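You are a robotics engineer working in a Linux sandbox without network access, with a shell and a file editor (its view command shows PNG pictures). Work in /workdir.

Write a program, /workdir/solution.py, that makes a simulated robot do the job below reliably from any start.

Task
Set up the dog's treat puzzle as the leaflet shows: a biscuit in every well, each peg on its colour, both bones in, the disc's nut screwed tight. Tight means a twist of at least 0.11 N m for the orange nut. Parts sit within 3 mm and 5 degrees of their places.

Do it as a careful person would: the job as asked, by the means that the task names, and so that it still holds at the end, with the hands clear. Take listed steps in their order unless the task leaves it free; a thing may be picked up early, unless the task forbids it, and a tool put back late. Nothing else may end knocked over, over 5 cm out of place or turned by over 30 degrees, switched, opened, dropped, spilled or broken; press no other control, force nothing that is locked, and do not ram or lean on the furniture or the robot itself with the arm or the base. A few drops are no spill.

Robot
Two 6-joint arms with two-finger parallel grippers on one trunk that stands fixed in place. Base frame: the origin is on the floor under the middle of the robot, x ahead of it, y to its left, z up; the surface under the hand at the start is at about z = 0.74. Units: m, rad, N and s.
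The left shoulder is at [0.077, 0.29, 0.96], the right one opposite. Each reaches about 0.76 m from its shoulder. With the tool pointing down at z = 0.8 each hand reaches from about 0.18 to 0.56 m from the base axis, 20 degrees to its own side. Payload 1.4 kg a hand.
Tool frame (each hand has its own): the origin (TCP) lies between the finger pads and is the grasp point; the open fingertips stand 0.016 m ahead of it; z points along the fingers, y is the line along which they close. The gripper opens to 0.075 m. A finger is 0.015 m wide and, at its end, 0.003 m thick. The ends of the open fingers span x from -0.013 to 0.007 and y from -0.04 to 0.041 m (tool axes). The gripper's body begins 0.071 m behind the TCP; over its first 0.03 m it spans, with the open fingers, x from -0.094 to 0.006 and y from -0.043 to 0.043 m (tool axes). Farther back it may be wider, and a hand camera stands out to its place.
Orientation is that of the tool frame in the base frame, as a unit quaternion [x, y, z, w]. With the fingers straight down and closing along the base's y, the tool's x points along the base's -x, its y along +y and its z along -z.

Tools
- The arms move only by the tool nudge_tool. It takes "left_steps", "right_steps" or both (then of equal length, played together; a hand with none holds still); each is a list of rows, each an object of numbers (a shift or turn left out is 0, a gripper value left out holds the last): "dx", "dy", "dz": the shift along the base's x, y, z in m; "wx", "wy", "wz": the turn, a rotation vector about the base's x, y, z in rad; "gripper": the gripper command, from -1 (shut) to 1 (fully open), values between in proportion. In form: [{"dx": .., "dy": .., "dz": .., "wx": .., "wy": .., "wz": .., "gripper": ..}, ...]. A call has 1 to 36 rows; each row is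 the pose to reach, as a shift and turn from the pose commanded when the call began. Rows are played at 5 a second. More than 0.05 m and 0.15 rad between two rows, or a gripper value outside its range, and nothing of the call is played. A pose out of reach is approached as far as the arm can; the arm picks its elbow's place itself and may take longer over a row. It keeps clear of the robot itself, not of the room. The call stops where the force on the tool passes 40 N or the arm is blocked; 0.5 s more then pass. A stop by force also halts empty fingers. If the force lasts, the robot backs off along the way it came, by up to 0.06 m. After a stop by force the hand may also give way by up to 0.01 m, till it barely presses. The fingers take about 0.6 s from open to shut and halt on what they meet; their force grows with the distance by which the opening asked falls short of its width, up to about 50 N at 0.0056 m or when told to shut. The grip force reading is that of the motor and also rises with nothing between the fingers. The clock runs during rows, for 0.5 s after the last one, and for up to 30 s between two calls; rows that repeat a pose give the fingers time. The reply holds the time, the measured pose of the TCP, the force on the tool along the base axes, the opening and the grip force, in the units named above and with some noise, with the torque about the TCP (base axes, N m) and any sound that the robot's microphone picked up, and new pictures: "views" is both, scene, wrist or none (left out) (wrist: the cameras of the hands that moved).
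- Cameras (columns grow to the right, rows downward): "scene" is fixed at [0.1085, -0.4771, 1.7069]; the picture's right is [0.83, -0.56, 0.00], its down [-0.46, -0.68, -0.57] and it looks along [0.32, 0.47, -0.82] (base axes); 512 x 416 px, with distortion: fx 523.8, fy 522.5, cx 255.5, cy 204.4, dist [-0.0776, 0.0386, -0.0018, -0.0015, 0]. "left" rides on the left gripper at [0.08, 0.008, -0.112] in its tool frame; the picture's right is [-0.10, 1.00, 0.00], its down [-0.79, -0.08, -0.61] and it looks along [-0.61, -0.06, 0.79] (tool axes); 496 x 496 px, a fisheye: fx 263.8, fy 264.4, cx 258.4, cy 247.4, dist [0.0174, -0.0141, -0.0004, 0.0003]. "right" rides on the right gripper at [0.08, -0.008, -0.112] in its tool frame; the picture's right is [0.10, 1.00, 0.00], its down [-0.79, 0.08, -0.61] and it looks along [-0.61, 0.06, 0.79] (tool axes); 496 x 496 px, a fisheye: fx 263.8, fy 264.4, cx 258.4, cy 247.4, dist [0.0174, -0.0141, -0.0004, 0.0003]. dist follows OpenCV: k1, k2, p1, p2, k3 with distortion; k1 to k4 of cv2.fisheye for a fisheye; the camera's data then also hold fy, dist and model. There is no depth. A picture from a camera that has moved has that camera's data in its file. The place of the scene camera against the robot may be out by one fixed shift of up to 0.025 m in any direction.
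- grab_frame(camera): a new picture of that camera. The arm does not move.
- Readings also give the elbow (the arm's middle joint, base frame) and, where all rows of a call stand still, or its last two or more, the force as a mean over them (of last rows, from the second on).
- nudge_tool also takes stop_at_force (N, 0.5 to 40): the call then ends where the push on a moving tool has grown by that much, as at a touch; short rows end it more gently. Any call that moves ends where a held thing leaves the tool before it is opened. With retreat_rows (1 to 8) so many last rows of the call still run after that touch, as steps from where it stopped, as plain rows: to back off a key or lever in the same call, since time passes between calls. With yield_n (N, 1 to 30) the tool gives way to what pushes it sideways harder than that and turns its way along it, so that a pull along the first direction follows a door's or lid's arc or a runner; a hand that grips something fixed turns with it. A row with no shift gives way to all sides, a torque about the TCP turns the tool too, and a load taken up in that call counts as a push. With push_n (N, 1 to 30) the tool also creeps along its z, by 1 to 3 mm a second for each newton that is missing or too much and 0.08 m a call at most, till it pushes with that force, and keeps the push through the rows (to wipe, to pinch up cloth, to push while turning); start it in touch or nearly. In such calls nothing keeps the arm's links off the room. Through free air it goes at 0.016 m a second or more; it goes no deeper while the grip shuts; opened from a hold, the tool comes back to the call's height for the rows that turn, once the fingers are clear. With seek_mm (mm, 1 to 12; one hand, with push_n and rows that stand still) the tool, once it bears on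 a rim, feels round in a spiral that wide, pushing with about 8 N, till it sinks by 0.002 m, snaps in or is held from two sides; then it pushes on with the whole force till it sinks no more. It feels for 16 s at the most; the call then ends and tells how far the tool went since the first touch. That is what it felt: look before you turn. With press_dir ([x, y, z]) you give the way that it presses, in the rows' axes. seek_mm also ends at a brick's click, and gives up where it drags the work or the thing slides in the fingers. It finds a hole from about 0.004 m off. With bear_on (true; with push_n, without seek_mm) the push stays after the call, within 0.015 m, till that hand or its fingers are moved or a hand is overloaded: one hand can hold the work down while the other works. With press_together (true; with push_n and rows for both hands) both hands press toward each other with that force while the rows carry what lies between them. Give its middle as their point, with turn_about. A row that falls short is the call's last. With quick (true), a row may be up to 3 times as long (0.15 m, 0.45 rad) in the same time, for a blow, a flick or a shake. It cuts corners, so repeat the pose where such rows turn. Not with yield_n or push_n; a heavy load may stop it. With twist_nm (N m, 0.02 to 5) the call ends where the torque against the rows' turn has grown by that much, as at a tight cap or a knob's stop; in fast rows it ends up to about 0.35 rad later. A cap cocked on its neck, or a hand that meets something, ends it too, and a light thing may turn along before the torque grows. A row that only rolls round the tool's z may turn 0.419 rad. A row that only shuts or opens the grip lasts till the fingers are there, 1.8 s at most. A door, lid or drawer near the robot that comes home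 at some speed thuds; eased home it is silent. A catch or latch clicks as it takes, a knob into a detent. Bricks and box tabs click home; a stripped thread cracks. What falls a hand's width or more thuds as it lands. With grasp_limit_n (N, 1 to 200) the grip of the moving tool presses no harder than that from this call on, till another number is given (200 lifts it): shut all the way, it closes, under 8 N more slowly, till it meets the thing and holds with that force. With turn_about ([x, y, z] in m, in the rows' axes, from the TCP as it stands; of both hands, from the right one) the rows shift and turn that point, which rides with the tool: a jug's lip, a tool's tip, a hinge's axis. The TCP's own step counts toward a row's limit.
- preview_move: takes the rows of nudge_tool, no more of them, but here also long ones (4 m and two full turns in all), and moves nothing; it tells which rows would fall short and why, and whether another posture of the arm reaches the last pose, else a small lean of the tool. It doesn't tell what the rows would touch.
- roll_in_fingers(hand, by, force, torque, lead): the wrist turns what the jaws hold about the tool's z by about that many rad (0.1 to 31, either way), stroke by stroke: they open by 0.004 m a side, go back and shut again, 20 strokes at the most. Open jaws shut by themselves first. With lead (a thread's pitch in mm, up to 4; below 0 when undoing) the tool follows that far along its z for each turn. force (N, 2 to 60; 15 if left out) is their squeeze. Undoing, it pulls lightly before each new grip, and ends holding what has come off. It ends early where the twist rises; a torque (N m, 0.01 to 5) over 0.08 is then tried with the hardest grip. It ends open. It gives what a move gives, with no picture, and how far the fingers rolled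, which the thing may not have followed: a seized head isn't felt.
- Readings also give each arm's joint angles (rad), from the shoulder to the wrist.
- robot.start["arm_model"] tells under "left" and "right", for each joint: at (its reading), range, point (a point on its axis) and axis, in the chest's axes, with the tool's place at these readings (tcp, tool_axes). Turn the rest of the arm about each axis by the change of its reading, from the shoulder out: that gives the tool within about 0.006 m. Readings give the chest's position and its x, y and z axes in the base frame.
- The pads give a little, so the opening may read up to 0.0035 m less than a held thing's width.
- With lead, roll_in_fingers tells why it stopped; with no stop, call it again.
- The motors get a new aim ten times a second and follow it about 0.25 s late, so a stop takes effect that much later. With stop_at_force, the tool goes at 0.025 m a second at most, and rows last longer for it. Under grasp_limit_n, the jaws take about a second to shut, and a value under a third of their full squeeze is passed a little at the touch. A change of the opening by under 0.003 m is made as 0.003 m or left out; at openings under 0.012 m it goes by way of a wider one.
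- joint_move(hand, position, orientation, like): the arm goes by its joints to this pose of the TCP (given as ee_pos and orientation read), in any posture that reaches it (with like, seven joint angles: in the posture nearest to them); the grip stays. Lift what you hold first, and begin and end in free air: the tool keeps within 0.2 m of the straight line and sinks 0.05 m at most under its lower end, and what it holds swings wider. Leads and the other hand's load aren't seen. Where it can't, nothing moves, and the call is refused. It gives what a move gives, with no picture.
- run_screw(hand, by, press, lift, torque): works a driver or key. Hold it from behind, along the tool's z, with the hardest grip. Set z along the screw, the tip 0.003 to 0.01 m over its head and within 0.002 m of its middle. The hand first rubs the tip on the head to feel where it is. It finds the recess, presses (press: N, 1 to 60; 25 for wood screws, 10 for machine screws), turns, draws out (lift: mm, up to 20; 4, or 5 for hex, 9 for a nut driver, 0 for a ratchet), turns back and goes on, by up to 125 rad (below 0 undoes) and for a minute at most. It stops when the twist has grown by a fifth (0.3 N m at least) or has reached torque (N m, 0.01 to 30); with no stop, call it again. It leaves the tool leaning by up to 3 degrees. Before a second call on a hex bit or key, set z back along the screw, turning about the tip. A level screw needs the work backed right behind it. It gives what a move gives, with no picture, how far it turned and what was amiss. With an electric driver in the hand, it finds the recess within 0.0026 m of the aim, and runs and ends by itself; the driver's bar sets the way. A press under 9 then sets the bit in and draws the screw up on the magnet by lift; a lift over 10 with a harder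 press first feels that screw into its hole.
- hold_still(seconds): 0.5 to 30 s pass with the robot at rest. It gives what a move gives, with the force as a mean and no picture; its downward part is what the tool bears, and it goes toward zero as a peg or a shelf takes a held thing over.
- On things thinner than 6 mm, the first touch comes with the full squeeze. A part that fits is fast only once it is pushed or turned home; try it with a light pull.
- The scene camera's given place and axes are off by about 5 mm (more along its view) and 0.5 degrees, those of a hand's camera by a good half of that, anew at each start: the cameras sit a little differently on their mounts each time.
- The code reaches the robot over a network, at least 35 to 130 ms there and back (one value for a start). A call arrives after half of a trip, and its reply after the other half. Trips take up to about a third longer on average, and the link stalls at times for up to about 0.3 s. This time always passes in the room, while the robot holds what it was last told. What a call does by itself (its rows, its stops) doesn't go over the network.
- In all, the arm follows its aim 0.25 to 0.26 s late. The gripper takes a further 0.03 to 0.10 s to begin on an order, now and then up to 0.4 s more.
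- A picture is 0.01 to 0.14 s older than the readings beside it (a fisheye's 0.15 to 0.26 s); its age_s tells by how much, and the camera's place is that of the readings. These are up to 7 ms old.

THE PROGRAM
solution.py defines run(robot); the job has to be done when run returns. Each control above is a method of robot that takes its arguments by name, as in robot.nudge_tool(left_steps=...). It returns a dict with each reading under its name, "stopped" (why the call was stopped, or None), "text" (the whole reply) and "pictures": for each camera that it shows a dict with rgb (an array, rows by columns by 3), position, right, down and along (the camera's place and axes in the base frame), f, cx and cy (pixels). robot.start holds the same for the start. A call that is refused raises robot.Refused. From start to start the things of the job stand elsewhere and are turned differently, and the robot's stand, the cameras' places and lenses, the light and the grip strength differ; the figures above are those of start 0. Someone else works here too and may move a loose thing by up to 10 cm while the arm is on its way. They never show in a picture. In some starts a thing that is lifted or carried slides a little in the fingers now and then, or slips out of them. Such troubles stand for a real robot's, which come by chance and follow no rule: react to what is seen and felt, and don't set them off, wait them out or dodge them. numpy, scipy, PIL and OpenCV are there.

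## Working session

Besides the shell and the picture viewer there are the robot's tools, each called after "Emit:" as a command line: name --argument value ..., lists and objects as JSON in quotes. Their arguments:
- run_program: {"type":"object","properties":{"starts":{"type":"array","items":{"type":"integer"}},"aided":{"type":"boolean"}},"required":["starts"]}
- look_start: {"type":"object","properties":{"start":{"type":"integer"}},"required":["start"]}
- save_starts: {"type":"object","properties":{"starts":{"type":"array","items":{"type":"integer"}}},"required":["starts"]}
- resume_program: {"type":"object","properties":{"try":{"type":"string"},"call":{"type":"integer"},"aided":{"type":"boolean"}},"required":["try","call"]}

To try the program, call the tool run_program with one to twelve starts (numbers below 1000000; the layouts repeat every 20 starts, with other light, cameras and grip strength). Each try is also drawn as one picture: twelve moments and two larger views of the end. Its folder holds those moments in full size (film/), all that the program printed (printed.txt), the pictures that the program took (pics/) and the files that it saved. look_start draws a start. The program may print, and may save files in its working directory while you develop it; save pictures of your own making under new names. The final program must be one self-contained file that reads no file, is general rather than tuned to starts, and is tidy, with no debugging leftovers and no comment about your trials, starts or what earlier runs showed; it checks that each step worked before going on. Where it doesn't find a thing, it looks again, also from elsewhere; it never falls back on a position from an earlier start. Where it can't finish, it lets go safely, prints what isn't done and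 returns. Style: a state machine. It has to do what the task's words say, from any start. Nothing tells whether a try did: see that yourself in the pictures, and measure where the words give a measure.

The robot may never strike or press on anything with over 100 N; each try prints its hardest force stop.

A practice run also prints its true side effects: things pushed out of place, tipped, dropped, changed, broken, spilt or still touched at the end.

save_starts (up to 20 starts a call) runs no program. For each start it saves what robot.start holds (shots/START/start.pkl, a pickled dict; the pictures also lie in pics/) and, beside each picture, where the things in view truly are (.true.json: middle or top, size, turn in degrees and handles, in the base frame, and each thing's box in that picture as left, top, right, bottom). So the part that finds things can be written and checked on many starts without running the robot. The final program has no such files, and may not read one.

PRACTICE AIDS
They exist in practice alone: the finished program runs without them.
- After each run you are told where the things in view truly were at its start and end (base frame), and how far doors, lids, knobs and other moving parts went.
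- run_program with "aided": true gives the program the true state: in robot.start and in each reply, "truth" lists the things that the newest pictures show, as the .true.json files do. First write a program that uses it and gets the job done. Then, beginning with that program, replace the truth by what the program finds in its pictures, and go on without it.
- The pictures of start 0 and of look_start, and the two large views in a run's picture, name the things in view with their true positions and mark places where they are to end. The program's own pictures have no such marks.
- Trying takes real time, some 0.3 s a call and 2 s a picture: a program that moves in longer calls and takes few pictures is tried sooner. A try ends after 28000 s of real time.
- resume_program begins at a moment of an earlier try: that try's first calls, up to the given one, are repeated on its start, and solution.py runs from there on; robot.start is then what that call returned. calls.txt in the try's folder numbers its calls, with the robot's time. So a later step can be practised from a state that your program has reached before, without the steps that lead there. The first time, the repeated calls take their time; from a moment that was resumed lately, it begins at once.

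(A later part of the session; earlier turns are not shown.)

```bash
cd /workdir && cat src/g_job.py && cat hook.py && cat mk.sh
```

```text
# ---------------------------------------------------------------- the job

DISC_YAW = -90 * DEG
NUT_SEAT = 26
NUT_START = 33
PITCH = 1.25 * MM
SEATING_TWIST = 0.15
FINAL_TWIST = 0.22
STROKES_ALLOWED = 45
SETBACKS_ALLOWED = 12

PEG_SEATS = [(PEGS[colour], *socket, -SEAT_DEPTH) for colour, socket in SOCKETS.items()]
BONE_SEATS = [(BONE, *recess, -SEAT_DEPTH) for recess in RECESSES]

# Places on the table that both hands reach.
RELAY_SPOTS = [(x, y) for x in (0.365, 0.335) for y in (0.0, 0.05, -0.05, 0.1, 0.15)]

# Looks at the table: the bearing from the shoulder, outward in degrees, and the distance.
FIRST_LOOKS = {"left": [(-10, 0.46), (15, 0.46), (40, 0.46)], "right": [(-35, 0.46), (-10, 0.46), (15, 0.46)]}
SEARCHES = [(-35, 0.46), (-10, 0.46), (15, 0.46), (40, 0.46), (30, 0.32), (0, 0.32), (-30, 0.32), (-55, 0.34),
            (-25, 0.55), (0, 0.55), (25, 0.55)]

State = enum.Enum("State", "CALIBRATE BISCUITS DISC ALIGN NUT TIGHTEN PEGS BONES INSPECT CLEAR DONE")

TASKS = {State.CALIBRATE: "finding the base", State.BISCUITS: "a biscuit in every well",
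         State.DISC: "the disc on its stud", State.ALIGN: "the disc's window toward the bones",
         State.NUT: "the nut on the stud", State.TIGHTEN: "the nut screwed tight",
         State.PEGS: "each peg on its colour", State.BONES: "both bones in", State.INSPECT: "the last check",
         State.CLEAR: "the hands clear"}


class Job:
    """The state machine. Each state's method does one piece of work, checks it and names the next state."""

    def __init__(self, robot):
        self.scene = Scene()
        self.troubles = (Setback, Stopped, robot.Refused)
        self.workers = [Worker(robot, side, self.scene) for side in ("left", "right")]
        self.worker = self.workers[0]
        self.empty_wells = list(WELLS)
        self.sought, self.retrying = None, False

    def run(self):
        state, setbacks = State.CALIBRATE, collections.Counter()
        while state is not State.DONE:
            try:
                trace("state", None, [], state.name)
                state = getattr(self, state.name.lower())()
                self.retrying = False
            except self.troubles as trouble:
                print(f"Setback at {TASKS[state]}: {trouble}")
                self.recover()
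                self.retrying = True
                setbacks[state] += 1
                if setbacks[state] > SETBACKS_ALLOWED:
                    left = [task for other, task in TASKS.items() if state.value <= other.value < State.CLEAR.value]
                    print("Not done:", "; ".join(left) or TASKS[state])
                    state = State.CLEAR if left else State.DONE

    def recover(self):
        """Sets down what the hand still holds. Otherwise opens it and looks from several sides at what is under it."""
        worker, scene = self.worker, self.scene
        try:
            if worker.held and worker.grips(worker.held):
                worker.lift_off()
                worker.set_down(worker.facing(self.free_spot(worker.held)))
                return
        except self.troubles as trouble:
            print(f"Setback while setting down: {trouble}")
        try:
            if worker.held:
                scene.things.remove(worker.held)
            worker.let_go()
            if self.sought:
                for picture in worker.views_of(worker.hand.tool[:3, 3], SEARCHING_VIEWS):
                    scene.take_stock(picture, self.sought)
        except self.troubles as trouble:
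            print(f"Setback while letting go: {trouble}")

    # ---- shared steps

    def use(self, worker):
        """Only one arm is over the table at a time."""
        if worker is not self.worker:
            self.worker.park()
            self.worker = worker
        return worker

    def nearest(self, point):
        return self.use(min(self.workers, key=lambda worker: length(worker.hand.shoulder - point)))

    def find(self, shape, wanted=1):
        """The loose parts of this kind. While too few are known, the hands look about."""
        for worker in sorted(self.workers, key=lambda worker: worker is not self.worker):
            for bearing, distance in SEARCHES:
                if len(self.scene.loose(shape)) < wanted:
                    self.use(worker).survey(bearing, distance, shape)
        if wanted and not self.scene.loose(shape):
            raise Setback(f"no {shape.name} was found")
        return self.scene.loose(shape)

    def free_spot(self, thing):
        """A place on the table between the arms with room round it."""
        spots = [level((x, y, self.scene.table)) for x, y in RELAY_SPOTS]
        return Thing(thing.shape, max(spots, key=lambda spot: min(self.scene.room(thing.shape, spot, thing), 35 * MM)))

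    def easiest(self, goal, rise, swing=0.0):
        """The best plan for bringing a loose part to the goal, with its worker and part. Those on the base go first."""
        def remoteness(thing):
            return length(thing.middle - goal.middle) - self.scene.on_board(thing.middle)

        for thing in sorted(self.find(goal.shape), key=remoteness):
            options = [(worker.plan(thing, goal.pose, rise, swing), worker, thing) for worker in self.workers]
            options = [option for option in options if option[0]]
            if options:
                return min(options, key=lambda option: option[0].cost)
        return None

    def fetch(self, goal, rise, swing=0.0):
        """Gets a part into a hand that reaches its goal, by way of the table if no one hand can do it."""
        self.sought = goal.shape
        option = self.easiest(goal, rise, swing)
        if not option:
            spot = self.free_spot(goal)
            self.pick(self.easiest(spot, HOVER), spot).set_down(spot)
            option = self.easiest(goal, rise, swing)
        return self.pick(option, goal)

    def pick(self, option, goal):
        if not option:
            self.scene.things = [thing for thing in self.scene.things if thing not in self.scene.loose(goal.shape)]
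            raise Setback(f"no hand can take the {goal.shape.name}")
        plan, worker, thing = option
        trace("plan", thing, thing.pose[:3, 3], worker.hand.side, np.round(np.array(plan[1:]) / DEG).tolist())
        self.use(worker).take(thing, goal, plan)
        return worker

    def views_of(self, point, views=CLOSE_VIEWS):
        """Pictures of a place on the base, by the hand at work unless that is too far off."""
        if length((point - self.worker.hand.shoulder)[:2]) > 0.64:
            self.nearest(point)
        return self.worker.views_of(point, views)

    def filled(self, well):
        """Whether most looks from different sides show a biscuit in a well."""
        pictures = self.views_of(self.scene.place(BISCUIT, *well, 0).middle, CLOSE_VIEWS[1:])
        return sum(self.scene.holds_biscuit(picture, well) for picture in pictures) > 1

    def confirm(self, goal):
        """Whether a part is seen in this place. If it is not, what was thought to be there counts as loose."""
        scene, self.sought = self.scene, goal.shape
        thing = scene.at(goal) or Thing(goal.shape, goal.pose)
        if not any(scene.sits(picture, thing, goal) for picture in self.views_of(goal.middle, SLANTING_VIEWS)):
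            thing.put(thing.pose, None)
            return False
        if thing not in scene.things:
            scene.things.append(thing)
        return True

    def vacant(self, seats):
        goals = [self.scene.place(*seat) for seat in seats]
        return [goal for goal in goals if self.scene.at(goal) not in self.scene.placed()]

    def insert(self, goal, rim):
        """Brings a part to its seat, which lies this deep under a rim, and checks it from above."""
        if self.retrying and self.confirm(goal):
            return
        worker = self.fetch(goal, rim + HOVER)
        for _ in range(3):
            worker.bring(goal, rim, 1.2 * MM)
            if worker.sink(goal):
                break
            worker.lift_off()
        else:
            raise Setback(f"the {goal.shape.name} does not go in")
        worker.release(goal)
        if not self.confirm(goal):
            raise Setback(f"the {goal.shape.name} is not in its place")

    def disc_error(self):
        """How far the disc has yet to turn."""
        disc = self.scene.placed(DISC)[0]
        if not any(self.scene.refit(picture, disc) for picture in self.views_of(disc.middle, CLOSE_VIEWS[1:])):
            raise Setback("the disc is not seen")
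        trace("align", disc, [], wrapped(DISC_YAW - yaw_of(disc.local)) / DEG, round(disc.fit.share, 2))
        return wrapped(DISC_YAW - yaw_of(disc.local))

    # ---- the states

    def calibrate(self):
        for worker in self.workers:
            self.use(worker).calibrate()
            for bearing, distance in FIRST_LOOKS[worker.hand.side]:
                worker.survey(bearing, distance)
        return State.BISCUITS

    def biscuits(self):
        """The farthest well comes first, so that no biscuit is carried over a full one."""
        scene = self.scene
        if self.retrying and len(scene.loose(BISCUIT)) < len(self.empty_wells):
            self.empty_wells = [well for well in self.empty_wells if not self.filled(well)]
            self.find(BISCUIT, len(self.empty_wells))
        if not self.empty_wells:
            return State.DISC
        supply = np.median([biscuit.middle for biscuit in self.find(BISCUIT)], 0)
        well = max(self.empty_wells, key=lambda well: length(scene.place(BISCUIT, *well, 0).middle - supply))
        goal = scene.place(BISCUIT, *well, -WELL_DEPTH)
        worker = self.fetch(goal, WELL_DEPTH * MM + HOVER)
        worker.drop_in(goal, (WELL_DEPTH - SEAT_DEPTH * (well not in DISC_WELLS)) * MM)
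        if not any(scene.holds_biscuit(picture, well) for picture in self.views_of(goal.middle)):
            raise Setback("the biscuit is not in its well")
        self.empty_wells.remove(well)
        return State.BISCUITS

    def disc(self):
        self.insert(self.scene.place(DISC, 0, 0, 0), STUD_HEIGHT * MM)
        return State.ALIGN

    def align(self):
        disc = self.scene.placed(DISC)[0]
        worker = self.nearest(disc.middle)
        for _ in range(5):
            angle = np.clip(self.disc_error(), -2 * SWING, 2 * SWING)
            if abs(angle) < 1.5 * DEG:
                return State.NUT
            worker.grip_on_stud(disc, -angle / 2, HOLDS[DISC].force)
            before = heading_of(worker.hand.tool)
            worker.swing(worker.hand.tool, angle)
            disc.local = level((0, 0, 0), yaw_of(disc.local) + heading_of(worker.hand.tool) - before)
            worker.let_go()
        raise Setback("the disc does not turn into place")

    def nut(self):
        """Gives the nut its first turn. A light pull tells whether it has caught the thread."""
        goal = self.scene.place(NUT, 0, 0, NUT_START)
        if self.retrying and self.confirm(goal):
            return State.TIGHTEN
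        worker = self.fetch(goal, HOVER, SWING)
        hand, nut = worker.hand, worker.held
        for _ in range(3):
            worker.bring(goal, (STUD_HEIGHT - NUT_START) * MM, 1 * MM)
            worker.sink(goal)
            start = worker.holding_at(goal, -8 * MM)
            hand.go(start, speed=0.02)
            trace("nut on", nut, step_to(goal.pose, nut.pose), hand.force.tolist())
            worker.swing(start, -2 * SWING)
            down = hand.tool
            hand.go(raised(down, 12 * MM), speed=0.03)
            trace("pull", nut, step_to(down, hand.tool), hand.force.tolist())
            if step_to(down, hand.tool)[2] < 3.5 * MM:
                nut.put(goal.pose, self.scene)
                hand.go(down, speed=0.03)
                worker.let_go()
                return State.TIGHTEN
        raise Setback("the nut does not catch the thread")

    def tighten(self):
        nut = self.scene.placed(NUT)[0]
        worker = self.nearest(nut.middle)
        tilt = worker.grip_on_stud(nut, SWING, RUNNING_GRIP)
        idle_twists = []
        for stroke in range(STROKES_ALLOWED):
            stopped = worker.swing(worker.astride(nut, SWING, tilt), -2 * SWING, twist_nm=SEATING_TWIST)
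            trace("stroke", nut, [nut.local[2, 3]], stroke, worker.hand.twist, worker.hand.width, worker.hand.force.tolist(), (stopped or "")[:70])
            if not stopped:
                idle_twists.append(worker.hand.twist)
                nut.local[2, 3] = max(nut.local[2, 3] - PITCH * SWING / np.pi, NUT_SEAT * MM)
            worker.regrip(nut, tilt, look=stopped or stroke % 4 == 3)
            if stopped:
                friction = max(np.median(idle_twists), 0) if idle_twists else 0.05
                if worker.wind(nut, tilt, friction + FINAL_TWIST):
                    worker.let_go()
                    if nut.local[2, 3] > (NUT_SEAT + 2.5) * MM:
                        raise Setback("the nut binds above its seat")
                    return State.PEGS
                worker.regrip(nut, tilt, look=True)
        raise Setback("the nut does not get tight")

    def pegs(self):
        for goal in self.vacant(PEG_SEATS):
            self.insert(goal, SEAT_DEPTH * MM)
            return State.PEGS
        return State.BONES

    def bones(self):
        for goal in self.vacant(BONE_SEATS):
            self.insert(goal, SEAT_DEPTH * MM)
            return State.BONES
        return State.INSPECT

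    def inspect(self):
        """Looks once more at everything on the base. A peg or bone that is out of place is put in again."""
        if self.vacant(PEG_SEATS + BONE_SEATS):
            return State.PEGS
        for seat in BONE_SEATS + PEG_SEATS:
            if not self.confirm(self.scene.place(*seat)):
                raise Setback(f"the {seat[0].name} has left its place")
        if abs(self.disc_error()) > 4.5 * DEG:
            print("Not done:", TASKS[State.ALIGN])
        return State.CLEAR

    def clear(self):
        self.worker.park()
        return State.DONE


def run(robot):
    Job(robot).run()


# ---- development only: keeps the replies for replay
_run = run
def run(robot):
    import pickle, traceback
    log = []
    def strip(r):
        r = dict(r)
        if r.get('pictures'): r['pictures'] = {k: {a: b for a, b in v.items() if a != 'rgb'} for k, v in r['pictures'].items()}
        return r
    class Tap:
        start = robot.start
        Refused = robot.Refused
        def __getattr__(self, name):
            def call(**kw):
                try: r = getattr(robot, name)(**kw)
                except robot.Refused as e:
                    log.append((name, kw, {'refused': str(e)})); raise
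                log.append((name, kw, strip(r))); globals()['CALLS'] = len(log); globals()['LAST'] = r
                if r.get('truth'): globals()['TRUTH'] = r['truth']
                return r
            return call
    log.append(('start', {}, strip(robot.start)))
    try: _run(Tap())
    finally: pickle.dump(log, open('log.pkl', 'wb')); pickle.dump(SNAPS, open('snaps.pkl', 'wb'))

def trace(what, thing=None, numbers=(), *more):
    print(globals().get('CALLS'), what, thing.shape.name if thing else '', np.round(np.array(numbers, float) * 1000, 1).tolist(), *[round(m, 2) if isinstance(m, float) else m for m in more])

_print = print
_lines = []
def print(*a):
    line = ' '.join(map(str, a)); open('trace.txt', 'a').write(line + '\n')
    if not line[:1].isdigit() and not line.startswith('['): _print(line)

SNAPS = []
def _snap(scene, picture, hand):
    return dict(call=globals().get('CALLS', 0) - 1, side=hand.side, camera=picture.camera, gains=hand.gains, mount=hand.mount, width=hand.width, tool=hand.tool, angles=hand.angles,
                board=scene.frame, spread=scene.calibration.board_spread(hand), refits=[],
                things=[(t.shape.name, t.pose, None if t.carrier is None else 'board' if t.carrier is scene else 'hand') for t in scene.things])
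_look, _refit = Scene.look, Scene.refit
def _look2(self, hand):
    before = hand.camera
    picture = _look(self, hand)
    SNAPS.append(_snap(self, picture, hand)); f = getattr(picture, 'board_fit', None)
    SNAPS[-1].update(before=before, board_fit=f and (f.share, f.count))
    return picture
def _refit2(self, picture, thing, *a, **k):
    import sys
    guess, index = thing.pose, self.things.index(thing) if thing in self.things else -1
    seen = _refit(self, picture, thing, *a, **k)
    if SNAPS: SNAPS[-1]['refits'].append(dict(by=sys._getframe(1).f_code.co_name, name=thing.shape.name, index=index, guess=guess, pose=thing.pose, seen=bool(seen), carrier=None if thing.carrier is None else 'board' if thing.carrier is self else 'hand'))
    return seen
Scene.look, Scene.refit = _look2, _refit2
#!/bin/bash
# mk.sh [experiment file]: builds solution.py with the logging hook
cd /workdir; cat src/*.py $1 hook.py > solution.py; python3 -c "exec(open('solution.py').read())"
```

```bash
cd /workdir && cat src/e_scene.py src/c_shapes.py
```

```text
# ---------------------------------------------------------------- what is where

TABLE_HEIGHT = 0.74
FARTHEST = 0.74
CELL = 4 * MM

# The parts, each with a colour that gives it away and the area of that colour in square mm.
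SOUGHT = [(DISC, "green", 14000), *[(peg, colour, 1900) for colour, peg in PEGS.items()], (BONE, "cream", 3600),
          (NUT, "orange", 900), (BISCUIT, "marrow", 95)]


def spread_of(across, upright, lean, turn):
    """How far a pose may be off, from mm and degrees."""
    return np.array([across * MM, across * MM, upright * MM, lean * DEG, lean * DEG, turn * DEG])


def postures(shape, fallen):
    """The ways that a part may lie: its shape and axes then, and where the middle of its telltale colour is."""
    def turned(shape, spot, lean=0.0, step=20):
        ways = np.arange(0, 360, 60) * DEG if lean else [0]
        return [(shape, rotation(lean * np.array([np.cos(way), np.sin(way), 0])) @ rotation(yaw * UP), np.array(spot))
                for way in ways for yaw in np.arange(0, shape.period or 1 * DEG, step * DEG)]

    if shape is BISCUIT:
        return turned(BISCUIT, (0, 0, BISCUIT.height)) + fallen * turned(LYING_BISCUIT, (9 * MM, 0, 10 * MM), step=30)
    spot = (0, 0, 0.6 * shape.height)
    return turned(shape, spot) + fallen * turned(shape, spot, lean=15 * DEG, step=45)


def board_template(yaw):
    """The bare base as it looks from above."""
    steps = (np.arange(97) - 48) * CELL / MM
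    points = np.stack(np.meshgrid(steps, steps, indexing="ij"), -1) @ rotation(yaw * UP)[:2, :2]
    image = np.full((97, 97, 3), (80, 55, 40), np.float32)
    image[np.all(abs(points) < BOARD_HALF, -1)] = WOOD
    for colour, socket in SOCKETS.items():
        redness, yellowness = COLOURS[colour][:2]
        image[length(points - socket) < 31] = 80 * np.exp([redness, 0, -yellowness])
    for well in WELLS:
        image[length(points - well) < WELL_RADIUS + 2] = (45, 30, 18)
    return image


def board_guesses(picture, height):
    """The likeliest poses of the base, by matching its look against the picture laid flat."""
    def features(rgb):
        return np.dstack([brighter(rgb), 0.8 * tint_of(rgb)]).astype(np.float32)

    xs, ys = np.arange(0.1, 0.95, CELL), np.arange(-0.6, 0.7, CELL)
    points = carried(inverse(picture.camera), np.stack(np.meshgrid(xs, ys, [height], indexing="ij"), -1)[:, :, 0])
    visible = picture.shows(points.reshape(-1, 3)).reshape(points.shape[:2])
    flat = features(picture.colours(picture.pixels(points))) * visible[..., None]
    around = cv2.GaussianBlur(flat, (0, 0), 8) / (cv2.GaussianBlur(1.0 * visible, (0, 0), 8)[..., None] + 1e-6)
    flat = ((flat - around) * visible[..., None]).astype(np.float32)
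    found = []
    for yaw in np.arange(-180, 180, 4) * DEG:
        template = features(board_template(yaw))
        template -= cv2.GaussianBlur(template, (0, 0), 8)
        scores = cv2.GaussianBlur(cv2.matchTemplate(flat, template, cv2.TM_CCORR), (0, 0), 1)
        _, score, _, (column, row) = cv2.minMaxLoc(scores)
        found.append((-score, xs[row + 48], ys[column + 48], yaw))
    return [level((x, y, height), yaw) for _, x, y, yaw in sorted(found)[:5]]


def balance(picture, board):
    """Gains that give the base's bare wood its usual colour."""
    spots = [(x, y, 0) for x in (-90, -80, 80, 90) for y in range(-70, 71, 10)]
    points = carried(inverse(picture.camera) @ board, np.array(spots) * MM)
    points = points[picture.shows(points)]
    if len(points) < 10:
        return np.ones(3)
    return WOOD / np.median(picture.colours(picture.pixels(points)), 0)


def blobs(picture, colour, area):
    """The middles of the patches of a colour that could be about this many square metres of the table."""
    smooth = cv2.GaussianBlur(picture.rgb, (0, 0), 0.8)
    mask = (unlike(smooth, colour) < 1) & (smooth.mean(-1) > (70 if colour == "cream" else 20))
    mask = cv2.morphologyEx(mask.astype(np.uint8), cv2.MORPH_OPEN, np.ones((3, 3), np.uint8))
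    _, _, stats, middles = cv2.connectedComponentsWithStats(mask)
    distances = length(picture.on_plane(middles, TABLE_HEIGHT) - picture.camera[:3, 3])
    sizes = stats[:, cv2.CC_STAT_AREA] * (distances / picture.focal[0]) ** 2 / area
    return middles[(sizes > 0.15) & (sizes < 3) & (distances < 0.45) & (np.arange(len(sizes)) > 0)]


class Thing:
    """A part, which lies about or rides on a hand or on the base."""

    def __init__(self, shape, frame):
        self.shape, self.carrier, self.local = shape, None, frame
        self.fit = None

    @property
    def pose(self):
        return self.local if self.carrier is None else self.carrier.frame @ self.local

    @property
    def middle(self):
        return carried(self.pose, self.shape.middle)

    def put(self, frame, carrier):
        self.carrier, self.local = carrier, frame if carrier is None else inverse(carrier.frame) @ frame

    def covers(self, eye, points):
        frame = inverse(self.pose)
        eye, points = carried(frame, eye), carried(frame, points)
        near = length(np.cross(unit(points - eye), self.shape.middle - eye)) < self.shape.extent + 2 * MM
        if near.any():
            near[near] = np.any([solid.entry(eye, points[near], 1.5 * MM) < 1 for solid in self.shape.solids], 0)
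        return near


class Scene:
    """What the cameras have found: the base, and the parts about it, on it and in the hands."""

    def __init__(self):
        self.calibration = Calibration()
        self.things = []

    @property
    def frame(self):
        return self.calibration.board

    @property
    def table(self):
        return self.frame[2, 3] - BOARD_THICK * MM

    def place(self, shape, x, y, z):
        """A mark for where a part belongs on the base, given in mm."""
        mark = Thing(shape, None)
        mark.put(self.frame @ pose(np.array([x, y, z]) * MM), self)
        return mark

    def on_board(self, point, margin=0.0):
        return bool(np.all(abs(carried(inverse(self.frame), point)[:2]) < np.multiply(BOARD_HALF, MM) + margin))

    def loose(self, shape=None):
        return [thing for thing in self.things if thing.carrier is None and (not shape or thing.shape.name == shape.name)]

    def placed(self, shape=None):
        return [thing for thing in self.things if thing.carrier is self and shape in (None, thing.shape)]

    def at(self, goal):
        """The part that is at or near the place of this mark, if any."""
        return next((thing for thing in self.placed() + self.loose()
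                     if thing.shape is goal.shape and length(thing.middle - goal.middle) < 15 * MM), None)

    def hidden(self, but=None, board=True):
        """A test for the points that the base and the things, but one, hide from an eye."""
        def covered(eye, points):
            found = np.zeros(len(points), bool)
            if board:
                local = carried(inverse(self.frame), eye), carried(inverse(self.frame), points)
                found |= BOARD.covers(*local) | BOARD.camouflages(*local, but and but.shape.colours[0])
            for thing in self.things:
                if thing is not but:
                    found |= thing.covers(eye, points)
            return found
        return covered

    def room(self, shape, frame, but=None):
        """About how far a shape at this pose is from the base and from what stands about."""
        others = [(thing.shape, thing.pose) for thing in self.things if thing is not but and thing.carrier in (None, self)]
        return min(shape.gap_to(other, inverse(frame) @ at) for other, at in [(BOARD, self.frame), *others])

    # ---- the base

    def look(self, hand):
        """A new picture. If the base shows in it, that corrects the hand's calibration."""
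        picture = hand.picture()
        spread = 3 * self.calibration.board_spread(hand) + spread_of(2, 2, 0.5, 0.5)
        for reaches, slack in (((6, 4, 2), 1), ((20, 16, 12, 8, 5, 3, 2), 3)):
            fit = Fit(picture, BOARD, self.frame, slack * spread, reaches, self.hidden(board=False))
            picture.board_fit = fit
            if fit.count > 60 and fit.share > 0.65:
                self.calibration.see_board(hand, fit)
                break
        else:
            if len(fit.points) > 200:
                self.find_board(hand, picture)
        picture.camera = hand.camera
        return picture

    def find_board(self, hand, picture):
        """Looks for the base anywhere in the picture. Returns whether it is there."""
        fits = [Fit(picture, BOARD, guess, spread_of(20, 20, 5, 5), (20, 14, 10, 6, 3, 2), self.hidden(board=False))
                for guess in board_guesses(picture, TABLE_HEIGHT + BOARD_THICK * MM)]
        fit = max(fits, key=lambda fit: fit.count * fit.share)
        if fit.count < 120 or fit.share < 0.75:
            return False
        trace('board', None, fit.pose[:3, 3], round(fit.share, 2), fit.count)
        self.calibration.restart_board(level(np.r_[fit.pose[:2, 3], TABLE_HEIGHT + BOARD_THICK * MM], yaw_of(fit.pose)))
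        self.calibration.see_board(hand, fit)
        hand.gains = hand.gains * balance(picture, fit.pose)
        return True

    # ---- the parts

    def match(self, picture, shape, guess, spread, reaches, known=None):
        """The shape's fit near a guess, if its outline and colour bear it out."""
        fit = Fit(picture, shape, guess, spread, reaches, self.hidden(known))
        if fit.count < 14 or fit.share < (0.55 if known else 0.75):
            return None
        inner = carried(inverse(picture.camera) @ fit.pose, 0.8 * fit.points + 0.2 * shape.middle)
        inner = inner[picture.shows(inner)]
        alike = np.mean(unlike(picture.colours(picture.pixels(inner)), *shape.colours) < 1.6) if len(inner) else 0
        return fit if alike > (0.25 if known else 0.6) else None

    def in_view(self, picture, thing):
        points = carried(thing.pose, thing.shape.points[::5])
        clear = picture.shows(carried(inverse(picture.camera), points))
        clear &= ~self.hidden(thing)(picture.camera[:3, 3], points)
        return clear.mean() > 0.7 and length(thing.middle - picture.camera[:3, 3]) < 0.4

    def ground(self, point):
        """About the height that a loose thing stands at here."""
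        return self.frame[2, 3] if self.on_board(point) else self.table + MAT_THICK * MM / 2

    def refit(self, picture, thing):
        """Measures a thing anew that lies about or sits on the stud. Returns whether it was there."""
        guess, turn = thing.pose, 10 if thing.shape.period else 0.5
        flat = level(guess[:3, 3], yaw_of(guess))
        if thing.carrier is None:
            sight = thing.middle - picture.camera[:3, 3]
            flat[:3, 3] += sight * (self.ground(guess[:3, 3]) - guess[2, 3]) / sight[2]
        trials = [(flat, spread_of(6, 3, 0.5, turn), reaches, 0.0) for reaches in ((4, 3, 2), (10, 7, 5, 3, 2))]
        trials += [(guess, spread_of(6, 6, 6, turn), (8, 6, 4, 3, 2), 0.15)] * (thing.shape.name != "biscuit")
        best, merit = None, 0.0
        for start, spread, reaches, doubt in trials:
            fit = self.match(picture, thing.shape, start, spread, reaches, thing) if merit < 0.85 else None
            if fit and fit.share - doubt > merit:
                best, merit = fit, fit.share - doubt
        if best:
            thing.put(best.pose, thing.carrier)
            thing.fit = best
        return bool(best)

    def refit_load(self, picture, thing):
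        """Follows a thing in the fingers. It is taken to have slid only where the picture shows that clearly."""
        axes = rotation(heading_of(thing.carrier.tool) * UP)
        steady, slid = (Fit(picture, thing.shape, thing.pose, spread, reaches, self.hidden(thing), axes)
                        for spread, reaches in (([0.7 * MM, 0.3 * MM, 0.7 * MM, 0.3 * DEG, 0.6 * DEG, 0.5 * DEG], (3, 2)),
                                                ([4 * MM, 0.7 * MM, 4 * MM, 0.5 * DEG, 4 * DEG, 1 * DEG], (12, 8, 5, 3, 2))))
        fit = slid if slid.share > steady.share + 0.12 and slid.count > steady.count else steady
        trace("fits", thing, [], round(steady.share, 2), steady.count, round(slid.share, 2), slid.count)
        if fit.share > 0.6 and fit.count > 20:
            thing.put(fit.pose, thing.carrier)

    def sits(self, picture, thing, goal):
        """Whether a part's outline is seen just where it is when the part is in its place."""
        shape = SEATED_BONE if thing.shape is BONE else thing.shape
        spread, reaches = (spread_of(0.5, 0.3, 0.2, 10), (8, 5, 3, 2)) if shape is DISC else (spread_of(0.5, 0.3, 0.2, 1), (3, 2))
        fit = self.match(picture, shape, level(goal.pose[:3, 3], yaw_of(thing.pose)), spread, reaches, thing)
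        miss = fit and step_to(goal.pose, fit.pose)
        trace("sits", thing, miss if fit else [], fit and (round(fit.share, 2), fit.count))
        if not fit or fit.share < 0.78 or length(miss[:2]) > 2.2 * MM or miss[2] > 1.3 * MM or lean_of(fit.pose) > 2 * DEG:
            return False
        thing.put(fit.pose, self)
        return True

    def holds_biscuit(self, picture, well):
        """Whether a well shows a biscuit's marrow, or something bright on its black floor."""
        def seen(depth):
            grid = np.mgrid[-15:16, -15:16, -depth:1 - depth].reshape(3, -1).T
            points = carried(self.frame, (grid[length(grid[:, :2]) < 15] + [*well, 0]) * MM)
            points = carried(inverse(picture.camera), points[~self.hidden()(picture.camera[:3, 3], points)])
            points = points[picture.shows(points)]
            return picture.colours(picture.pixels(points)) if len(points) else np.zeros((0, 3))

        top, floor = seen(WELL_DEPTH - 18), seen(WELL_DEPTH)
        marrow = np.sum((unlike(top, "marrow") < 1) & (top.mean(-1) > 22))
        bright = np.sum(floor.mean(-1) > 0.4 * WOOD.mean())
        trace("well", None, [], well, len(top), int(marrow), len(floor), int(bright))
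        return marrow > 25 or (len(floor) > 250 and bright > 0.3 * len(floor))

    def take_stock(self, picture, fallen=None):
        """Brings the list of loose things up to date with a picture. Parts of the fallen kind may lie any way."""
        for thing in self.loose():
            if self.in_view(picture, thing) and not self.refit(picture, thing):
                self.things.remove(thing)
        for shape, colour, area in SOUGHT:
            for pixel in blobs(picture, colour, area * MM ** 2):
                fits = [self.recognise(picture, pixel, *posture) for posture in postures(shape, shape is fallen)]
                fit = max(filter(None, fits), key=lambda fit: fit.count * fit.share, default=None)
                if fit and not self.is_known(shape, fit.pose[:3, 3]):
                    self.things.append(Thing(fit.shape, fit.pose))

    def recognise(self, picture, pixel, shape, axes, spot):
        """The fit of a new thing that has a patch of colour at this spot of its own, if there is one."""
        eye, lean = picture.camera[:3, 3], lean_of(axes)
        height = spot[2] + shape.radius * np.sin(lean)
        point = picture.on_plane(pixel, self.frame[2, 3] + height)
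        if not self.on_board(point):
            point = picture.on_plane(pixel, self.table + MAT_THICK * MM / 2 + height)
        foot = point - axes @ spot
        if foot[0] > FARTHEST or self.is_known(shape, foot) or spot[0] * axes[:, 0] @ (eye - point) < 0:
            return None
        if not picture.shows(carried(inverse(picture.camera), [point]))[0] or self.hidden()(eye, point[None])[0]:
            return None
        spread = spread_of(15, 10 if lean else 4, 10 if lean else 0.5, 20 if shape.period else 0.5)
        reach = np.clip(0.5 * shape.radius * picture.focal[0] / length(foot - eye), 4, 12)
        return self.match(picture, shape, pose(foot, axes), spread, (reach, reach, max(reach / 2, 3), 2))

    def is_known(self, shape, foot):
        return any(thing.shape.name == shape.name and length(thing.pose[:3, 3] - foot) < 1.2 * shape.radius
                   for thing in self.things)


# ---------------------------------------------------------------- the puzzle, in mm

BOARD_HALF = (110, 150)
BOARD_THICK = 38
SEAT_DEPTH = 6
WELL_RADIUS = 17.6
WELL_DEPTH = 29
SOCKET_RADIUS = 24.25
RECESS_HALF = (40, 24)
STUD_HEIGHT = 40
MAT_THICK = 8
SOCKETS = {"blue": (68, 110), "yellow": (0, 110), "red": (-68, 110)}
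RECESSES = [(52, -110), (-52, -110)]
DISC_WELLS = [(30, 30), (30, -30), (-30, 30), (-30, -30)]
WELLS = [*SOCKETS.values(), *DISC_WELLS, *RECESSES]


def entering_wood(rgb):
    return -np.minimum(length(tint_of(rgb) - tint_of(WOOD)), 0.6)


def leaving_top(rgb):
    return darker(rgb) - 2 * entering_wood(rgb)


class BoardShape(Shape):
    """The puzzle's base, in a frame at the foot of its stud with y toward the pegs."""

    def __init__(self):
        marks = [Mark(rectangle((0, 0, 0), *BOARD_HALF), leaving_top)]
        marks += [Mark(circle((*well, 0 if well in DISC_WELLS else -SEAT_DEPTH), WELL_RADIUS), brighter)
                  for well in WELLS]
        marks += [Mark(rectangle((*recess, 0), *RECESS_HALF), brighter) for recess in RECESSES]
        marks += [Mark(circle((*socket, 0), 31.4, 48), entering_wood) for socket in SOCKETS.values()]
        block = extruded(rectangle((0, 0, -BOARD_THICK), *BOARD_HALF), BOARD_THICK)
        super().__init__([block, lathed((4, 0), (4, STUD_HEIGHT))], marks)

    def lines(self, eye, spacing):
        for mark in self.marks:
            line = mark.outline(eye, 1.5 * spacing)
            yield line[:, ~self.covers(eye, line[0], 2 * MM)], mark.cue

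    def covers(self, eye, points, margin=0.5 * MM):
        """Which points lie behind the stud, or under the top and not in view through an opening."""
        sunk = points[:, 2] < -1.5 * MM
        crossing = self.crossing(eye, points)
        inside = np.zeros(len(points), bool)
        for middles, radius in ((DISC_WELLS, WELL_RADIUS), (SOCKETS.values(), SOCKET_RADIUS)):
            for middle in middles:
                inside |= length(crossing - middle) < radius - margin / MM
        for middle in RECESSES:
            inside |= np.all(abs(crossing - middle) < np.subtract(RECESS_HALF, margin / MM), 1)
        beneath = sunk & np.all(abs(crossing) < BOARD_HALF, 1) & ~inside
        block, stud = self.solids
        behind = sunk & (block.gap(points) > 0) & (block.entry(eye, points) < 1)
        return beneath | behind | (stud.entry(eye, points, margin) < 1)

    def camouflages(self, eye, points, colour):
        """Which points of a thing of this colour are seen against the ring of the same colour."""
        if colour not in SOCKETS:
            return False
        return abs(length(self.crossing(eye, points) - SOCKETS[colour]) - 27.8) < 5

    @staticmethod
    def crossing(eye, points):
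        """Where the lines of sight meet the plane of the top, in mm."""
        return (points + (eye - points) * (points[:, 2:] / (points[:, 2:] - eye[2])))[:, :2] / MM


def peg_shape(colour):
    foot = lathed((21.2, 0), (23.3, 1.5), (23.6, 12), (22, 14.3), (17.4, 22))
    return Shape([foot, lathed((17.4, 22), (16.7, 40.3), (15, 42))], [], colour + " peg", [colour])


def disc_shape():
    angles = np.linspace(-22.8, 22.8, 12) * DEG
    arc = np.stack([np.cos(angles), np.sin(angles), 0 * angles], -1)
    window = Mark(np.vstack([60.8 * arc, 23.8 * arc[::-1]]) + 6 * UP, entering("green"), wall=6)
    plate = Solid(circle((0, 0, 0), 70.2, 90) * MM, circle((0, 0, 6), 70.2, 90) * MM)
    hole = Mark(circle((0, 0, 26), 4.5), brighter)
    return Shape([plate, lathed((16, 6), (16, 26))], [window, hole], "disc", ["green"], 2 * np.pi)


def bone_shape(sunk=0.0):
    """The lid's length lies along x. So much of its thickness may be out of sight in a recess."""
    lid = extruded(rectangle((0, 0, sunk), 39, 23), 6 - sunk)
    shaft = extruded(rectangle((0, 0, 6), 25, 7.3), 18)
    knuckles = [lathed((8, 6), (8, 24), middle=(x, y)) for x in (25, -25) for y in (5.8, -5.8)]
    return Shape([lid, shaft, *knuckles], [], "bone", ["cream"], np.pi)


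class LyingShape(Shape):
    """A round thing on its side, with its top toward x."""

    def __init__(self, upright):
        self.upright = upright
        self.frame = pose((-upright.height / 2, 0, upright.radius), rotation([0, np.pi / 2, 0]))
        solids = [Solid(carried(self.frame, solid.points)) for solid in upright.solids]
        super().__init__(solids, [], upright.name, upright.colours, 2 * np.pi, upright.contrast)

    def lines(self, eye, spacing):
        for line, cue in self.upright.lines(carried(inverse(self.frame), eye), spacing):
            line = line @ self.frame[:3, :3].T
            line[0] += self.frame[:3, 3]
            yield line, cue


def finger_solids(width):
    tip = [(7.8, 0, 14.7), (-6.7, 0, 14.7), (7.8, 1.2, 14.7), (-6.7, 2, 14.7)]
    knee = [(8, 0, -14.8), (-29.6, 0.4, -14.8), (8, 6.3, -14.8), (-29.6, 10.7, -14.8)]
    root = [(8, 2.5, -57.3), (-63.6, 2.5, -57.3), (8, 23.8, -57.3), (-63.6, 32.8, -57.3)]
    sides = [[(np.array(ring) * MM + [0, width / 2, 0]) * [1, side, 1] for ring in (tip, knee, root)]
             for side in (1, -1)]
    return [Solid(*rings[k:k + 2]) for rings in sides for k in (0, 1)]


class FingertipShape(Shape):
    """The ends of the open fingers, in the tool's frame."""

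    def lines(self, eye, spacing):
        for line, _ in super().lines(eye, spacing):
            yield line[:, line[0][:, 2] > -30 * MM], brighter


BOARD = BoardShape()
BISCUIT = Shape([lathed((8.5, 0), (10, 1.8), (10, 16.2), (8.5, 18))],
                [Mark(circle((0, 0, 18), 5.5), less_red), Mark(circle((0, 0, 0), 5.5), less_red, facing=-1)],
                "biscuit", ["crust", "marrow"], contrast=0.5)
LYING_BISCUIT = LyingShape(BISCUIT)
NUT = Shape([lathed((17, 7), (17, 21.3))], [Mark(circle((0, 0, 21.3), 4.1), brighter)], "nut", ["orange", "rust"],
            contrast=0.5)
DISC = disc_shape()
BONE = bone_shape()
SEATED_BONE = bone_shape(sunk=5.6)
PEGS = {colour: peg_shape(colour) for colour in SOCKETS}
OPEN_WIDTH = 75 * MM
FINGERTIPS = FingertipShape(finger_solids(OPEN_WIDTH), colours=["cream"])
HAND_BODY = extruded(rectangle((-45, 0, -112), 53, 75), 55)
CAMERA_BODY = extruded(rectangle((80, 0, -135), 22, 25), 40)


@functools.lru_cache
def hand_shape(width):
    return Shape([*finger_solids(width), HAND_BODY, CAMERA_BODY])
```

```bash
cd /workdir && cat src/a_geometry.py src/b_vision.py
```

```text
import collections
import copy
import enum
import functools

import cv2
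import numpy as np
from scipy.linalg import block_diag
from scipy.spatial import ConvexHull
from scipy.spatial.transform import Rotation

MM = 0.001
DEG = np.pi / 180
UP = np.array([0.0, 0.0, 1.0])


# ---------------------------------------------------------------- poses (4 x 4 matrices)

def pose(at=(0, 0, 0), axes=None):
    matrix = np.eye(4)
    matrix[:3, 3] = at
    if axes is not None:
        matrix[:3, :3] = axes
    return matrix


def rotation(vector):
    return Rotation.from_rotvec(vector).as_matrix()


def squared(axes):
    """The rotation nearest to three rounded axes, given as rows."""
    return Rotation.from_matrix(np.transpose(axes)).as_matrix()


def level(at, yaw=0.0):
    return pose(at, rotation(yaw * UP))


def inverse(frame):
    return pose(-frame[:3, :3].T @ frame[:3, 3], frame[:3, :3].T)


def carried(frame, points):
    return np.asarray(points) @ frame[:3, :3].T + frame[:3, 3]


def moved(frame, step):
    """The frame shifted by step[:3] and turned about its origin by step[3:], in outer axes."""
    return pose(frame[:3, 3] + step[:3], rotation(step[3:]) @ frame[:3, :3])


def step_to(start, end):
    turn = Rotation.from_matrix(end[:3, :3] @ start[:3, :3].T).as_rotvec()
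    return np.r_[end[:3, 3] - start[:3, 3], turn]


def rigid(axes, lever):
    """How a point at the lever's end shifts and turns with shifts along and turns about the axes."""
    return np.block([[axes, np.cross(axes.T, lever).T], [np.zeros((3, 3)), axes]])


def raised(frame, height):
    return pose(frame[:3, 3] + height * UP, frame[:3, :3])


def yaw_of(frame):
    return np.arctan2(frame[1, 0] - frame[0, 1], frame[0, 0] + frame[1, 1])


def lean_of(frame):
    return np.arccos(np.clip(frame[2, 2], -1, 1))


def wrapped(angle, period=2 * np.pi):
    return (angle + period / 2) % period - period / 2


def length(vectors):
    return np.linalg.norm(vectors, axis=-1)


def unit(vectors):
    return vectors / (length(vectors)[..., None] + 1e-12)


def heading_of(tool):
    return np.arctan2(-tool[0, 1], tool[1, 1])


def tool_axes(heading, tilt):
    """Fingers that close level and lean from straight down by tilt toward the heading."""
    return rotation(heading * UP) @ rotation([0, -tilt, 0]) @ np.diag([-1.0, 1.0, -1.0])


# ---------------------------------------------------------------- shapes

def circle(middle, radius, count=36):
    angles = np.arange(count) * 2 * np.pi / count
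    return np.add(middle, radius * np.stack([np.cos(angles), np.sin(angles), 0 * angles], -1))


def rectangle(middle, half_x, half_y):
    return np.add(middle, np.array([[1, -1, 0], [1, 1, 0], [-1, 1, 0], [-1, -1, 0]]) * [half_x, half_y, 0])


def dotted(starts, ends, spacing):
    """Evenly spaced points on the line segments, with the index of each one's segment."""
    spans = length(ends - starts)
    totals = np.cumsum(spans)
    marks = np.arange(spacing / 2, totals[-1], spacing)
    index = np.searchsorted(totals, marks)
    back = (totals[index] - marks) / spans[index]
    return ends[index] + back[:, None] * (starts - ends)[index], index


class Solid:
    """A convex body."""

    def __init__(self, *point_sets):
        self.points = np.vstack(point_sets)
        hull = ConvexHull(self.points)
        self.planes, face = np.unique(hull.equations.round(7), axis=0, return_inverse=True)
        edges = [(*np.delete(hull.simplices[i], k), face[i], face[j])
                 for i, neighbours in enumerate(hull.neighbors) for k, j in enumerate(neighbours)
                 if face[i] < face[j]]
        self.edges = np.array(edges)

    def outline(self, eye, spacing):
        """Points of the silhouette seen from the eye, with its direction and outward normal there."""
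        faces_eye = self.planes[:, :3] @ eye + self.planes[:, 3] > 0
        edges = self.edges[faces_eye[self.edges[:, 2]] != faces_eye[self.edges[:, 3]]]
        if not len(edges):
            return np.zeros((3, 0, 3))
        starts, ends = self.points[edges[:, 0]], self.points[edges[:, 1]]
        points, index = dotted(starts, ends, spacing)
        along = unit(ends - starts)[index]
        outward = unit(np.cross(along, points - eye))
        outward *= np.sign(np.sum(outward * (points - self.points.mean(0)), 1))[:, None]
        return np.array([points, along, outward])

    def entry(self, eye, points, grown=0.0):
        """Where each ray from the eye enters the body, as a share of the way to its point."""
        gap = self.planes[:, :3] @ eye + self.planes[:, 3] - grown
        rate = (points - eye) @ self.planes[:, :3].T
        share = -gap / np.where(abs(rate) < 1e-12, 1e-12, rate)
        enters = np.where(rate < 0, share, 0).max(1)
        leaves = np.where(rate >= 0, share, np.inf).min(1)
        return np.where(enters < leaves, enters, np.inf)

    def gap(self, points):
        """About how far the points are outside the body; below zero inside."""
        return (points @ self.planes[:, :3].T + self.planes[:, 3]).max(1)


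def lathed(*profile, middle=(0, 0)):
    """The convex body of revolution through the (radius, height) pairs, given in mm."""
    return Solid(*[circle((*middle, height), radius) * MM for radius, height in profile])


def extruded(outline, height):
    return Solid(outline * MM, (outline + height * UP) * MM)


class Mark:
    """A closed line on a level face, anticlockwise from above, across which the cue rises outward."""

    def __init__(self, corners, cue, facing=1, wall=0):
        self.starts = np.asarray(corners) * MM
        self.ends = np.roll(self.starts, -1, 0)
        self.cue, self.facing, self.wall = cue, facing, wall * MM

    def outline(self, eye, spacing):
        if self.facing * unit(eye - self.starts.mean(0))[2] < 0.2:
            return np.zeros((3, 0, 3))
        points, index = dotted(self.starts, self.ends, spacing)
        along = unit(self.ends - self.starts)[index]
        outward = np.cross(along, UP)
        wall_shows = np.sum(outward * (eye - points), 1) < 0
        return np.array([points - np.outer(wall_shows, self.facing * self.wall * UP), along, outward])


# ---------------------------------------------------------------- colours

WOOD = np.array([152.0, 111.0, 67.0])

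# Each surface's log(red / green) and log(green / blue), and how far they stray, with the camera balanced on the wood.
COLOURS = {"red": (1.08, 0.15, 0.28, 0.22), "yellow": (0.28, 1.3, 0.17, 0.55), "blue": (-0.43, -0.47, 0.25, 0.25),
           "green": (-0.46, 0.48, 0.25, 0.25), "orange": (0.64, 0.85, 0.17, 0.3), "crust": (0.38, 0.58, 0.15, 0.17),
           "marrow": (0.7, 0.22, 0.15, 0.18), "rust": (0.57, 0.4, 0.1, 0.15), "cream": (0.06, 0.15, 0.09, 0.09)}


def tint_of(rgb):
    return np.log((rgb[..., :2] + 6) / (rgb[..., 1:] + 6))


def unlike(rgb, *colours):
    """How far pixels are from the nearest of these colours; 1 is the edge of what may still be it."""
    tint = tint_of(rgb)
    return np.min([length((tint - COLOURS[colour][:2]) / COLOURS[colour][2:]) for colour in colours], 0)


def brighter(rgb):
    return np.log(rgb.mean(-1) + 10)


def darker(rgb):
    return -brighter(rgb)


def leaving(colour):
    return lambda rgb: 0.3 * np.minimum(unlike(rgb, colour), 3)


def rises(values):
    return (values[:, 6:] + values[:, 5:-1] + values[:, 4:-2] - values[:, 2:-4] - values[:, 1:-5] - values[:, :-6]) / 3


def entering(colour):
    return lambda rgb: -leaving(colour)(rgb)


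def less_red(rgb):
    return tint_of(rgb) @ [-1, 1]


# ---------------------------------------------------------------- pictures

class Picture:
    """A hand camera's picture, with the camera's pose and the fingers that block its view."""

    def __init__(self, data, camera, gains=1.0, fingers=()):
        self.rgb = (data["rgb"] * gains).astype(np.float32)
        self.focal = np.array([data["f"], data["fy"]])
        self.centre = np.array([data["cx"], data["cy"]])
        self.lens = np.r_[np.asarray(data["dist"])[::-1], 1]
        self.camera = camera
        self.fingers = fingers

    def pixels(self, points):
        """Where points in the camera's frame appear."""
        radius = length(points[..., :2]) + 1e-12
        angle = np.arctan2(radius, points[..., 2])
        scale = angle * np.polyval(self.lens, angle ** 2) / radius
        return points[..., :2] * scale[..., None] * self.focal + self.centre

    def rays(self, pixels):
        """The pixels' directions in the robot's frame."""
        offset = (pixels - self.centre) / self.focal
        angle = bent = length(offset) + 1e-12
        for _ in range(4):
            angle = bent / np.polyval(self.lens, angle ** 2)
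        rays = np.concatenate([offset * (np.sin(angle) / bent)[..., None], np.cos(angle)[..., None]], -1)
        return rays @ self.camera[:3, :3].T

    def on_plane(self, pixels, height):
        rays = self.rays(pixels)
        return self.camera[:3, 3] + rays * ((height - self.camera[2, 3]) / np.minimum(rays[..., 2:], -1e-3))

    def colours(self, pixels):
        grid = pixels.astype(np.float32).reshape(len(pixels), -1, 2)
        found = cv2.remap(self.rgb, grid[..., 0], grid[..., 1], cv2.INTER_LINEAR, borderMode=cv2.BORDER_REPLICATE)
        return found.reshape(*pixels.shape[:-1], 3)

    def shows(self, points):
        """Which points in the camera's frame lie within the picture and clear of the hand."""
        pixels = self.pixels(points)
        clear = np.all((pixels > 5) & (pixels < np.array(self.rgb.shape[1::-1]) - 6), -1)
        clear &= length(pixels - self.centre) < 1.05 * self.focal[0]
        for frame, solid in self.fingers:
            clear &= solid.entry(frame[:3, 3], carried(frame, points), 1 * MM) > 1
        return clear

    def edges(self, pixels, normals, cue, reach, contrast):
        """How far along each normal the best edge lies, and how strong it is.

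        An edge is a rise of the cue; with contrast, a change of brightness either way counts too.
        """
        offsets = np.arange(-reach - 3, reach + 3.1, 0.5)
        lines = pixels[:, None] + offsets[:, None] * normals[:, None]
        aside = 0.8 * normals[:, None, ::-1] * [1, -1]
        profile = sum(self.colours(lines + k * aside) for k in (-1, 0, 1)) / 3
        rise = rises(cue(profile))
        rise += contrast * abs(rises(brighter(profile)))
        rise, offsets = rise[:, 3:-3], offsets[6:-6]
        best = np.argmax(rise * (1 - 0.4 * (offsets / reach) ** 2), 1)
        rows = np.arange(len(pixels))
        window = profile[rows[:, None], best[:, None] + np.arange(13)]
        change = unit(window[:, 9:12].mean(1) - window[:, 1:4].mean(1))
        slope = np.maximum(np.einsum("nsc,nc->ns", np.diff(window, axis=1), change), 0)
        places = np.arange(12) * 0.5 - 2.75
        shift = np.zeros(len(pixels))
        for _ in range(4):
            weight = slope * np.exp(-0.5 * ((places - shift[:, None]) / 1.2) ** 2)
            shift = weight @ places / (weight.sum(1) + 1e-9)
        return offsets[best] + shift, rise[rows, best]


class Shape:
    """A thing's convex pieces, colours and markings, in a frame at the middle of its foot.

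    The period is the turn about z after which it looks the same; zero for a round thing.
    Contrast is for things whose colour may not stand out from the wood.
    """

    def __init__(self, solids, marks=(), name="", colours=(), period=0.0, contrast=0.0):
        self.solids, self.marks, self.name, self.colours = solids, marks, name, colours
        self.period, self.contrast = period, contrast
        self.points = np.vstack([solid.points for solid in solids])
        self.middle = (self.points.min(0) + self.points.max(0)) / 2
        self.height = self.points[:, 2].max()
        self.radius = length(self.points[:, :2]).max()
        self.extent = length(self.points - self.middle).max()

    def gap(self, points):
        return min(solid.gap(points).min() for solid in self.solids)

    def gap_to(self, other, frame):
        """About how far off another shape is, whose pose is given in this one's frame."""
        apart = length(carried(frame, other.middle) - self.middle) - self.extent - other.extent
        if apart > 30 * MM:
            return apart
        return min(self.gap(carried(frame, other.points)), other.gap(carried(inverse(frame), self.points)))

    def lines(self, eye, spacing):
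        """The lines that should show from the eye: points, directions and outward normals, and a cue."""
        for solid in self.solids:
            line = solid.outline(eye, spacing)
            free = np.ones(line.shape[1], bool)
            for other in self.solids:
                if other is not solid:
                    free &= np.isinf(other.entry(eye, line[0], -0.1 * MM))
            yield line[:, free], leaving(self.colours[0])
        for mark in self.marks:
            line = mark.outline(eye, spacing)
            free = np.ones(line.shape[1], bool)
            for solid in self.solids[1:]:
                free &= solid.entry(eye, line[0], -0.3 * MM) > 1
            yield line[:, free], mark.cue


class Fit:
    """A shape matched to the edges of a picture, beginning at a guess.

    The spread says how far the guess may be off: shifts along and turns about the given axes.
    hidden(eye, points) tells which points in the robot's frame other things cover.
    """

    def __init__(self, picture, shape, guess, spread, reaches=(5, 3, 2), hidden=None, axes=np.eye(3)):
        self.picture, self.shape, self.hidden = picture, shape, hidden
        self.pose, self.swell = guess, 0.0
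        self.share, self.count, self.information = 0.0, 0, np.zeros((6, 6))
        axes = block_diag(axes, axes, 1)
        stiffness = axes / np.r_[spread, 0.15] ** 2 @ axes.T
        for reach in reaches:
            points, normals, targets, strong = self.measure(reach)
            self.points = points
            if strong.sum() < 8:
                return
            weights = strong / (0.3 + 0.12 * reach) ** 2
            for _ in range(4):
                misses, slopes = self.misses(points, normals, targets)
                robust = weights / (1 + (misses / (0.22 * reach)) ** 2)
                normal = slopes.T * robust @ slopes
                pull = slopes.T * robust @ misses + stiffness @ np.r_[step_to(guess, self.pose), self.swell]
                step = -np.linalg.solve(normal + stiffness, pull)
                self.pose, self.swell = moved(self.pose, step[:6]), self.swell + step[6]
        self.good = strong & (abs(misses) < 0.8)
        self.count = int(self.good.sum())
        self.share = self.count / len(points)
        self.information = normal[:6, :6] - np.outer(normal[6, :6], normal[6, :6]) / (normal + stiffness)[6, 6]

    def measure(self, reach):
        picture = self.picture
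        to_camera = inverse(picture.camera) @ self.pose
        eye = inverse(to_camera)[:3, 3]
        found = [(np.zeros((0, 3)), np.zeros((0, 2)), np.zeros((0, 2)), np.zeros(0, bool))]
        for line, cue in self.shape.lines(eye, 2.5 * length(eye - self.shape.middle) / picture.focal[0]):
            visible = picture.shows(carried(to_camera, line[0]))
            if self.hidden is not None:
                visible &= ~self.hidden(picture.camera[:3, 3], carried(self.pose, line[0]))
            if visible.any():
                points, along, outward = line[:, visible]
                pixels, ahead, aside = (picture.pixels(carried(to_camera, points + 0.1 * MM * way))
                                        for way in (0, along, outward))
                normals = unit((ahead - pixels)[:, ::-1] * [1, -1])
                normals *= np.sign(np.sum(normals * (aside - pixels), 1))[:, None]
                offsets, strengths = picture.edges(pixels, normals, cue, reach, self.shape.contrast * (reach <= 4))
                found.append((points, normals, pixels + offsets[:, None] * normals, strengths > 0.08))
        return map(np.concatenate, zip(*found))

    def misses(self, points, normals, targets):
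        """Each edge's distance in pixels, and its change with the pose and the swell of all outlines."""
        placed = carried(self.pose, points)
        nudged = placed + 1e-6 * np.vstack([np.zeros(3), np.eye(3)])[:, None]
        pixels = self.picture.pixels(carried(inverse(self.picture.camera), nudged))
        misses = np.sum((pixels - targets) * normals, -1)
        by_shift = (misses[1:] - misses[0]).T / 1e-6
        by_turn = np.cross(placed - self.pose[:3, 3], by_shift)
        return misses[0] + self.swell, np.c_[by_shift, by_turn, np.ones(len(points))]
```

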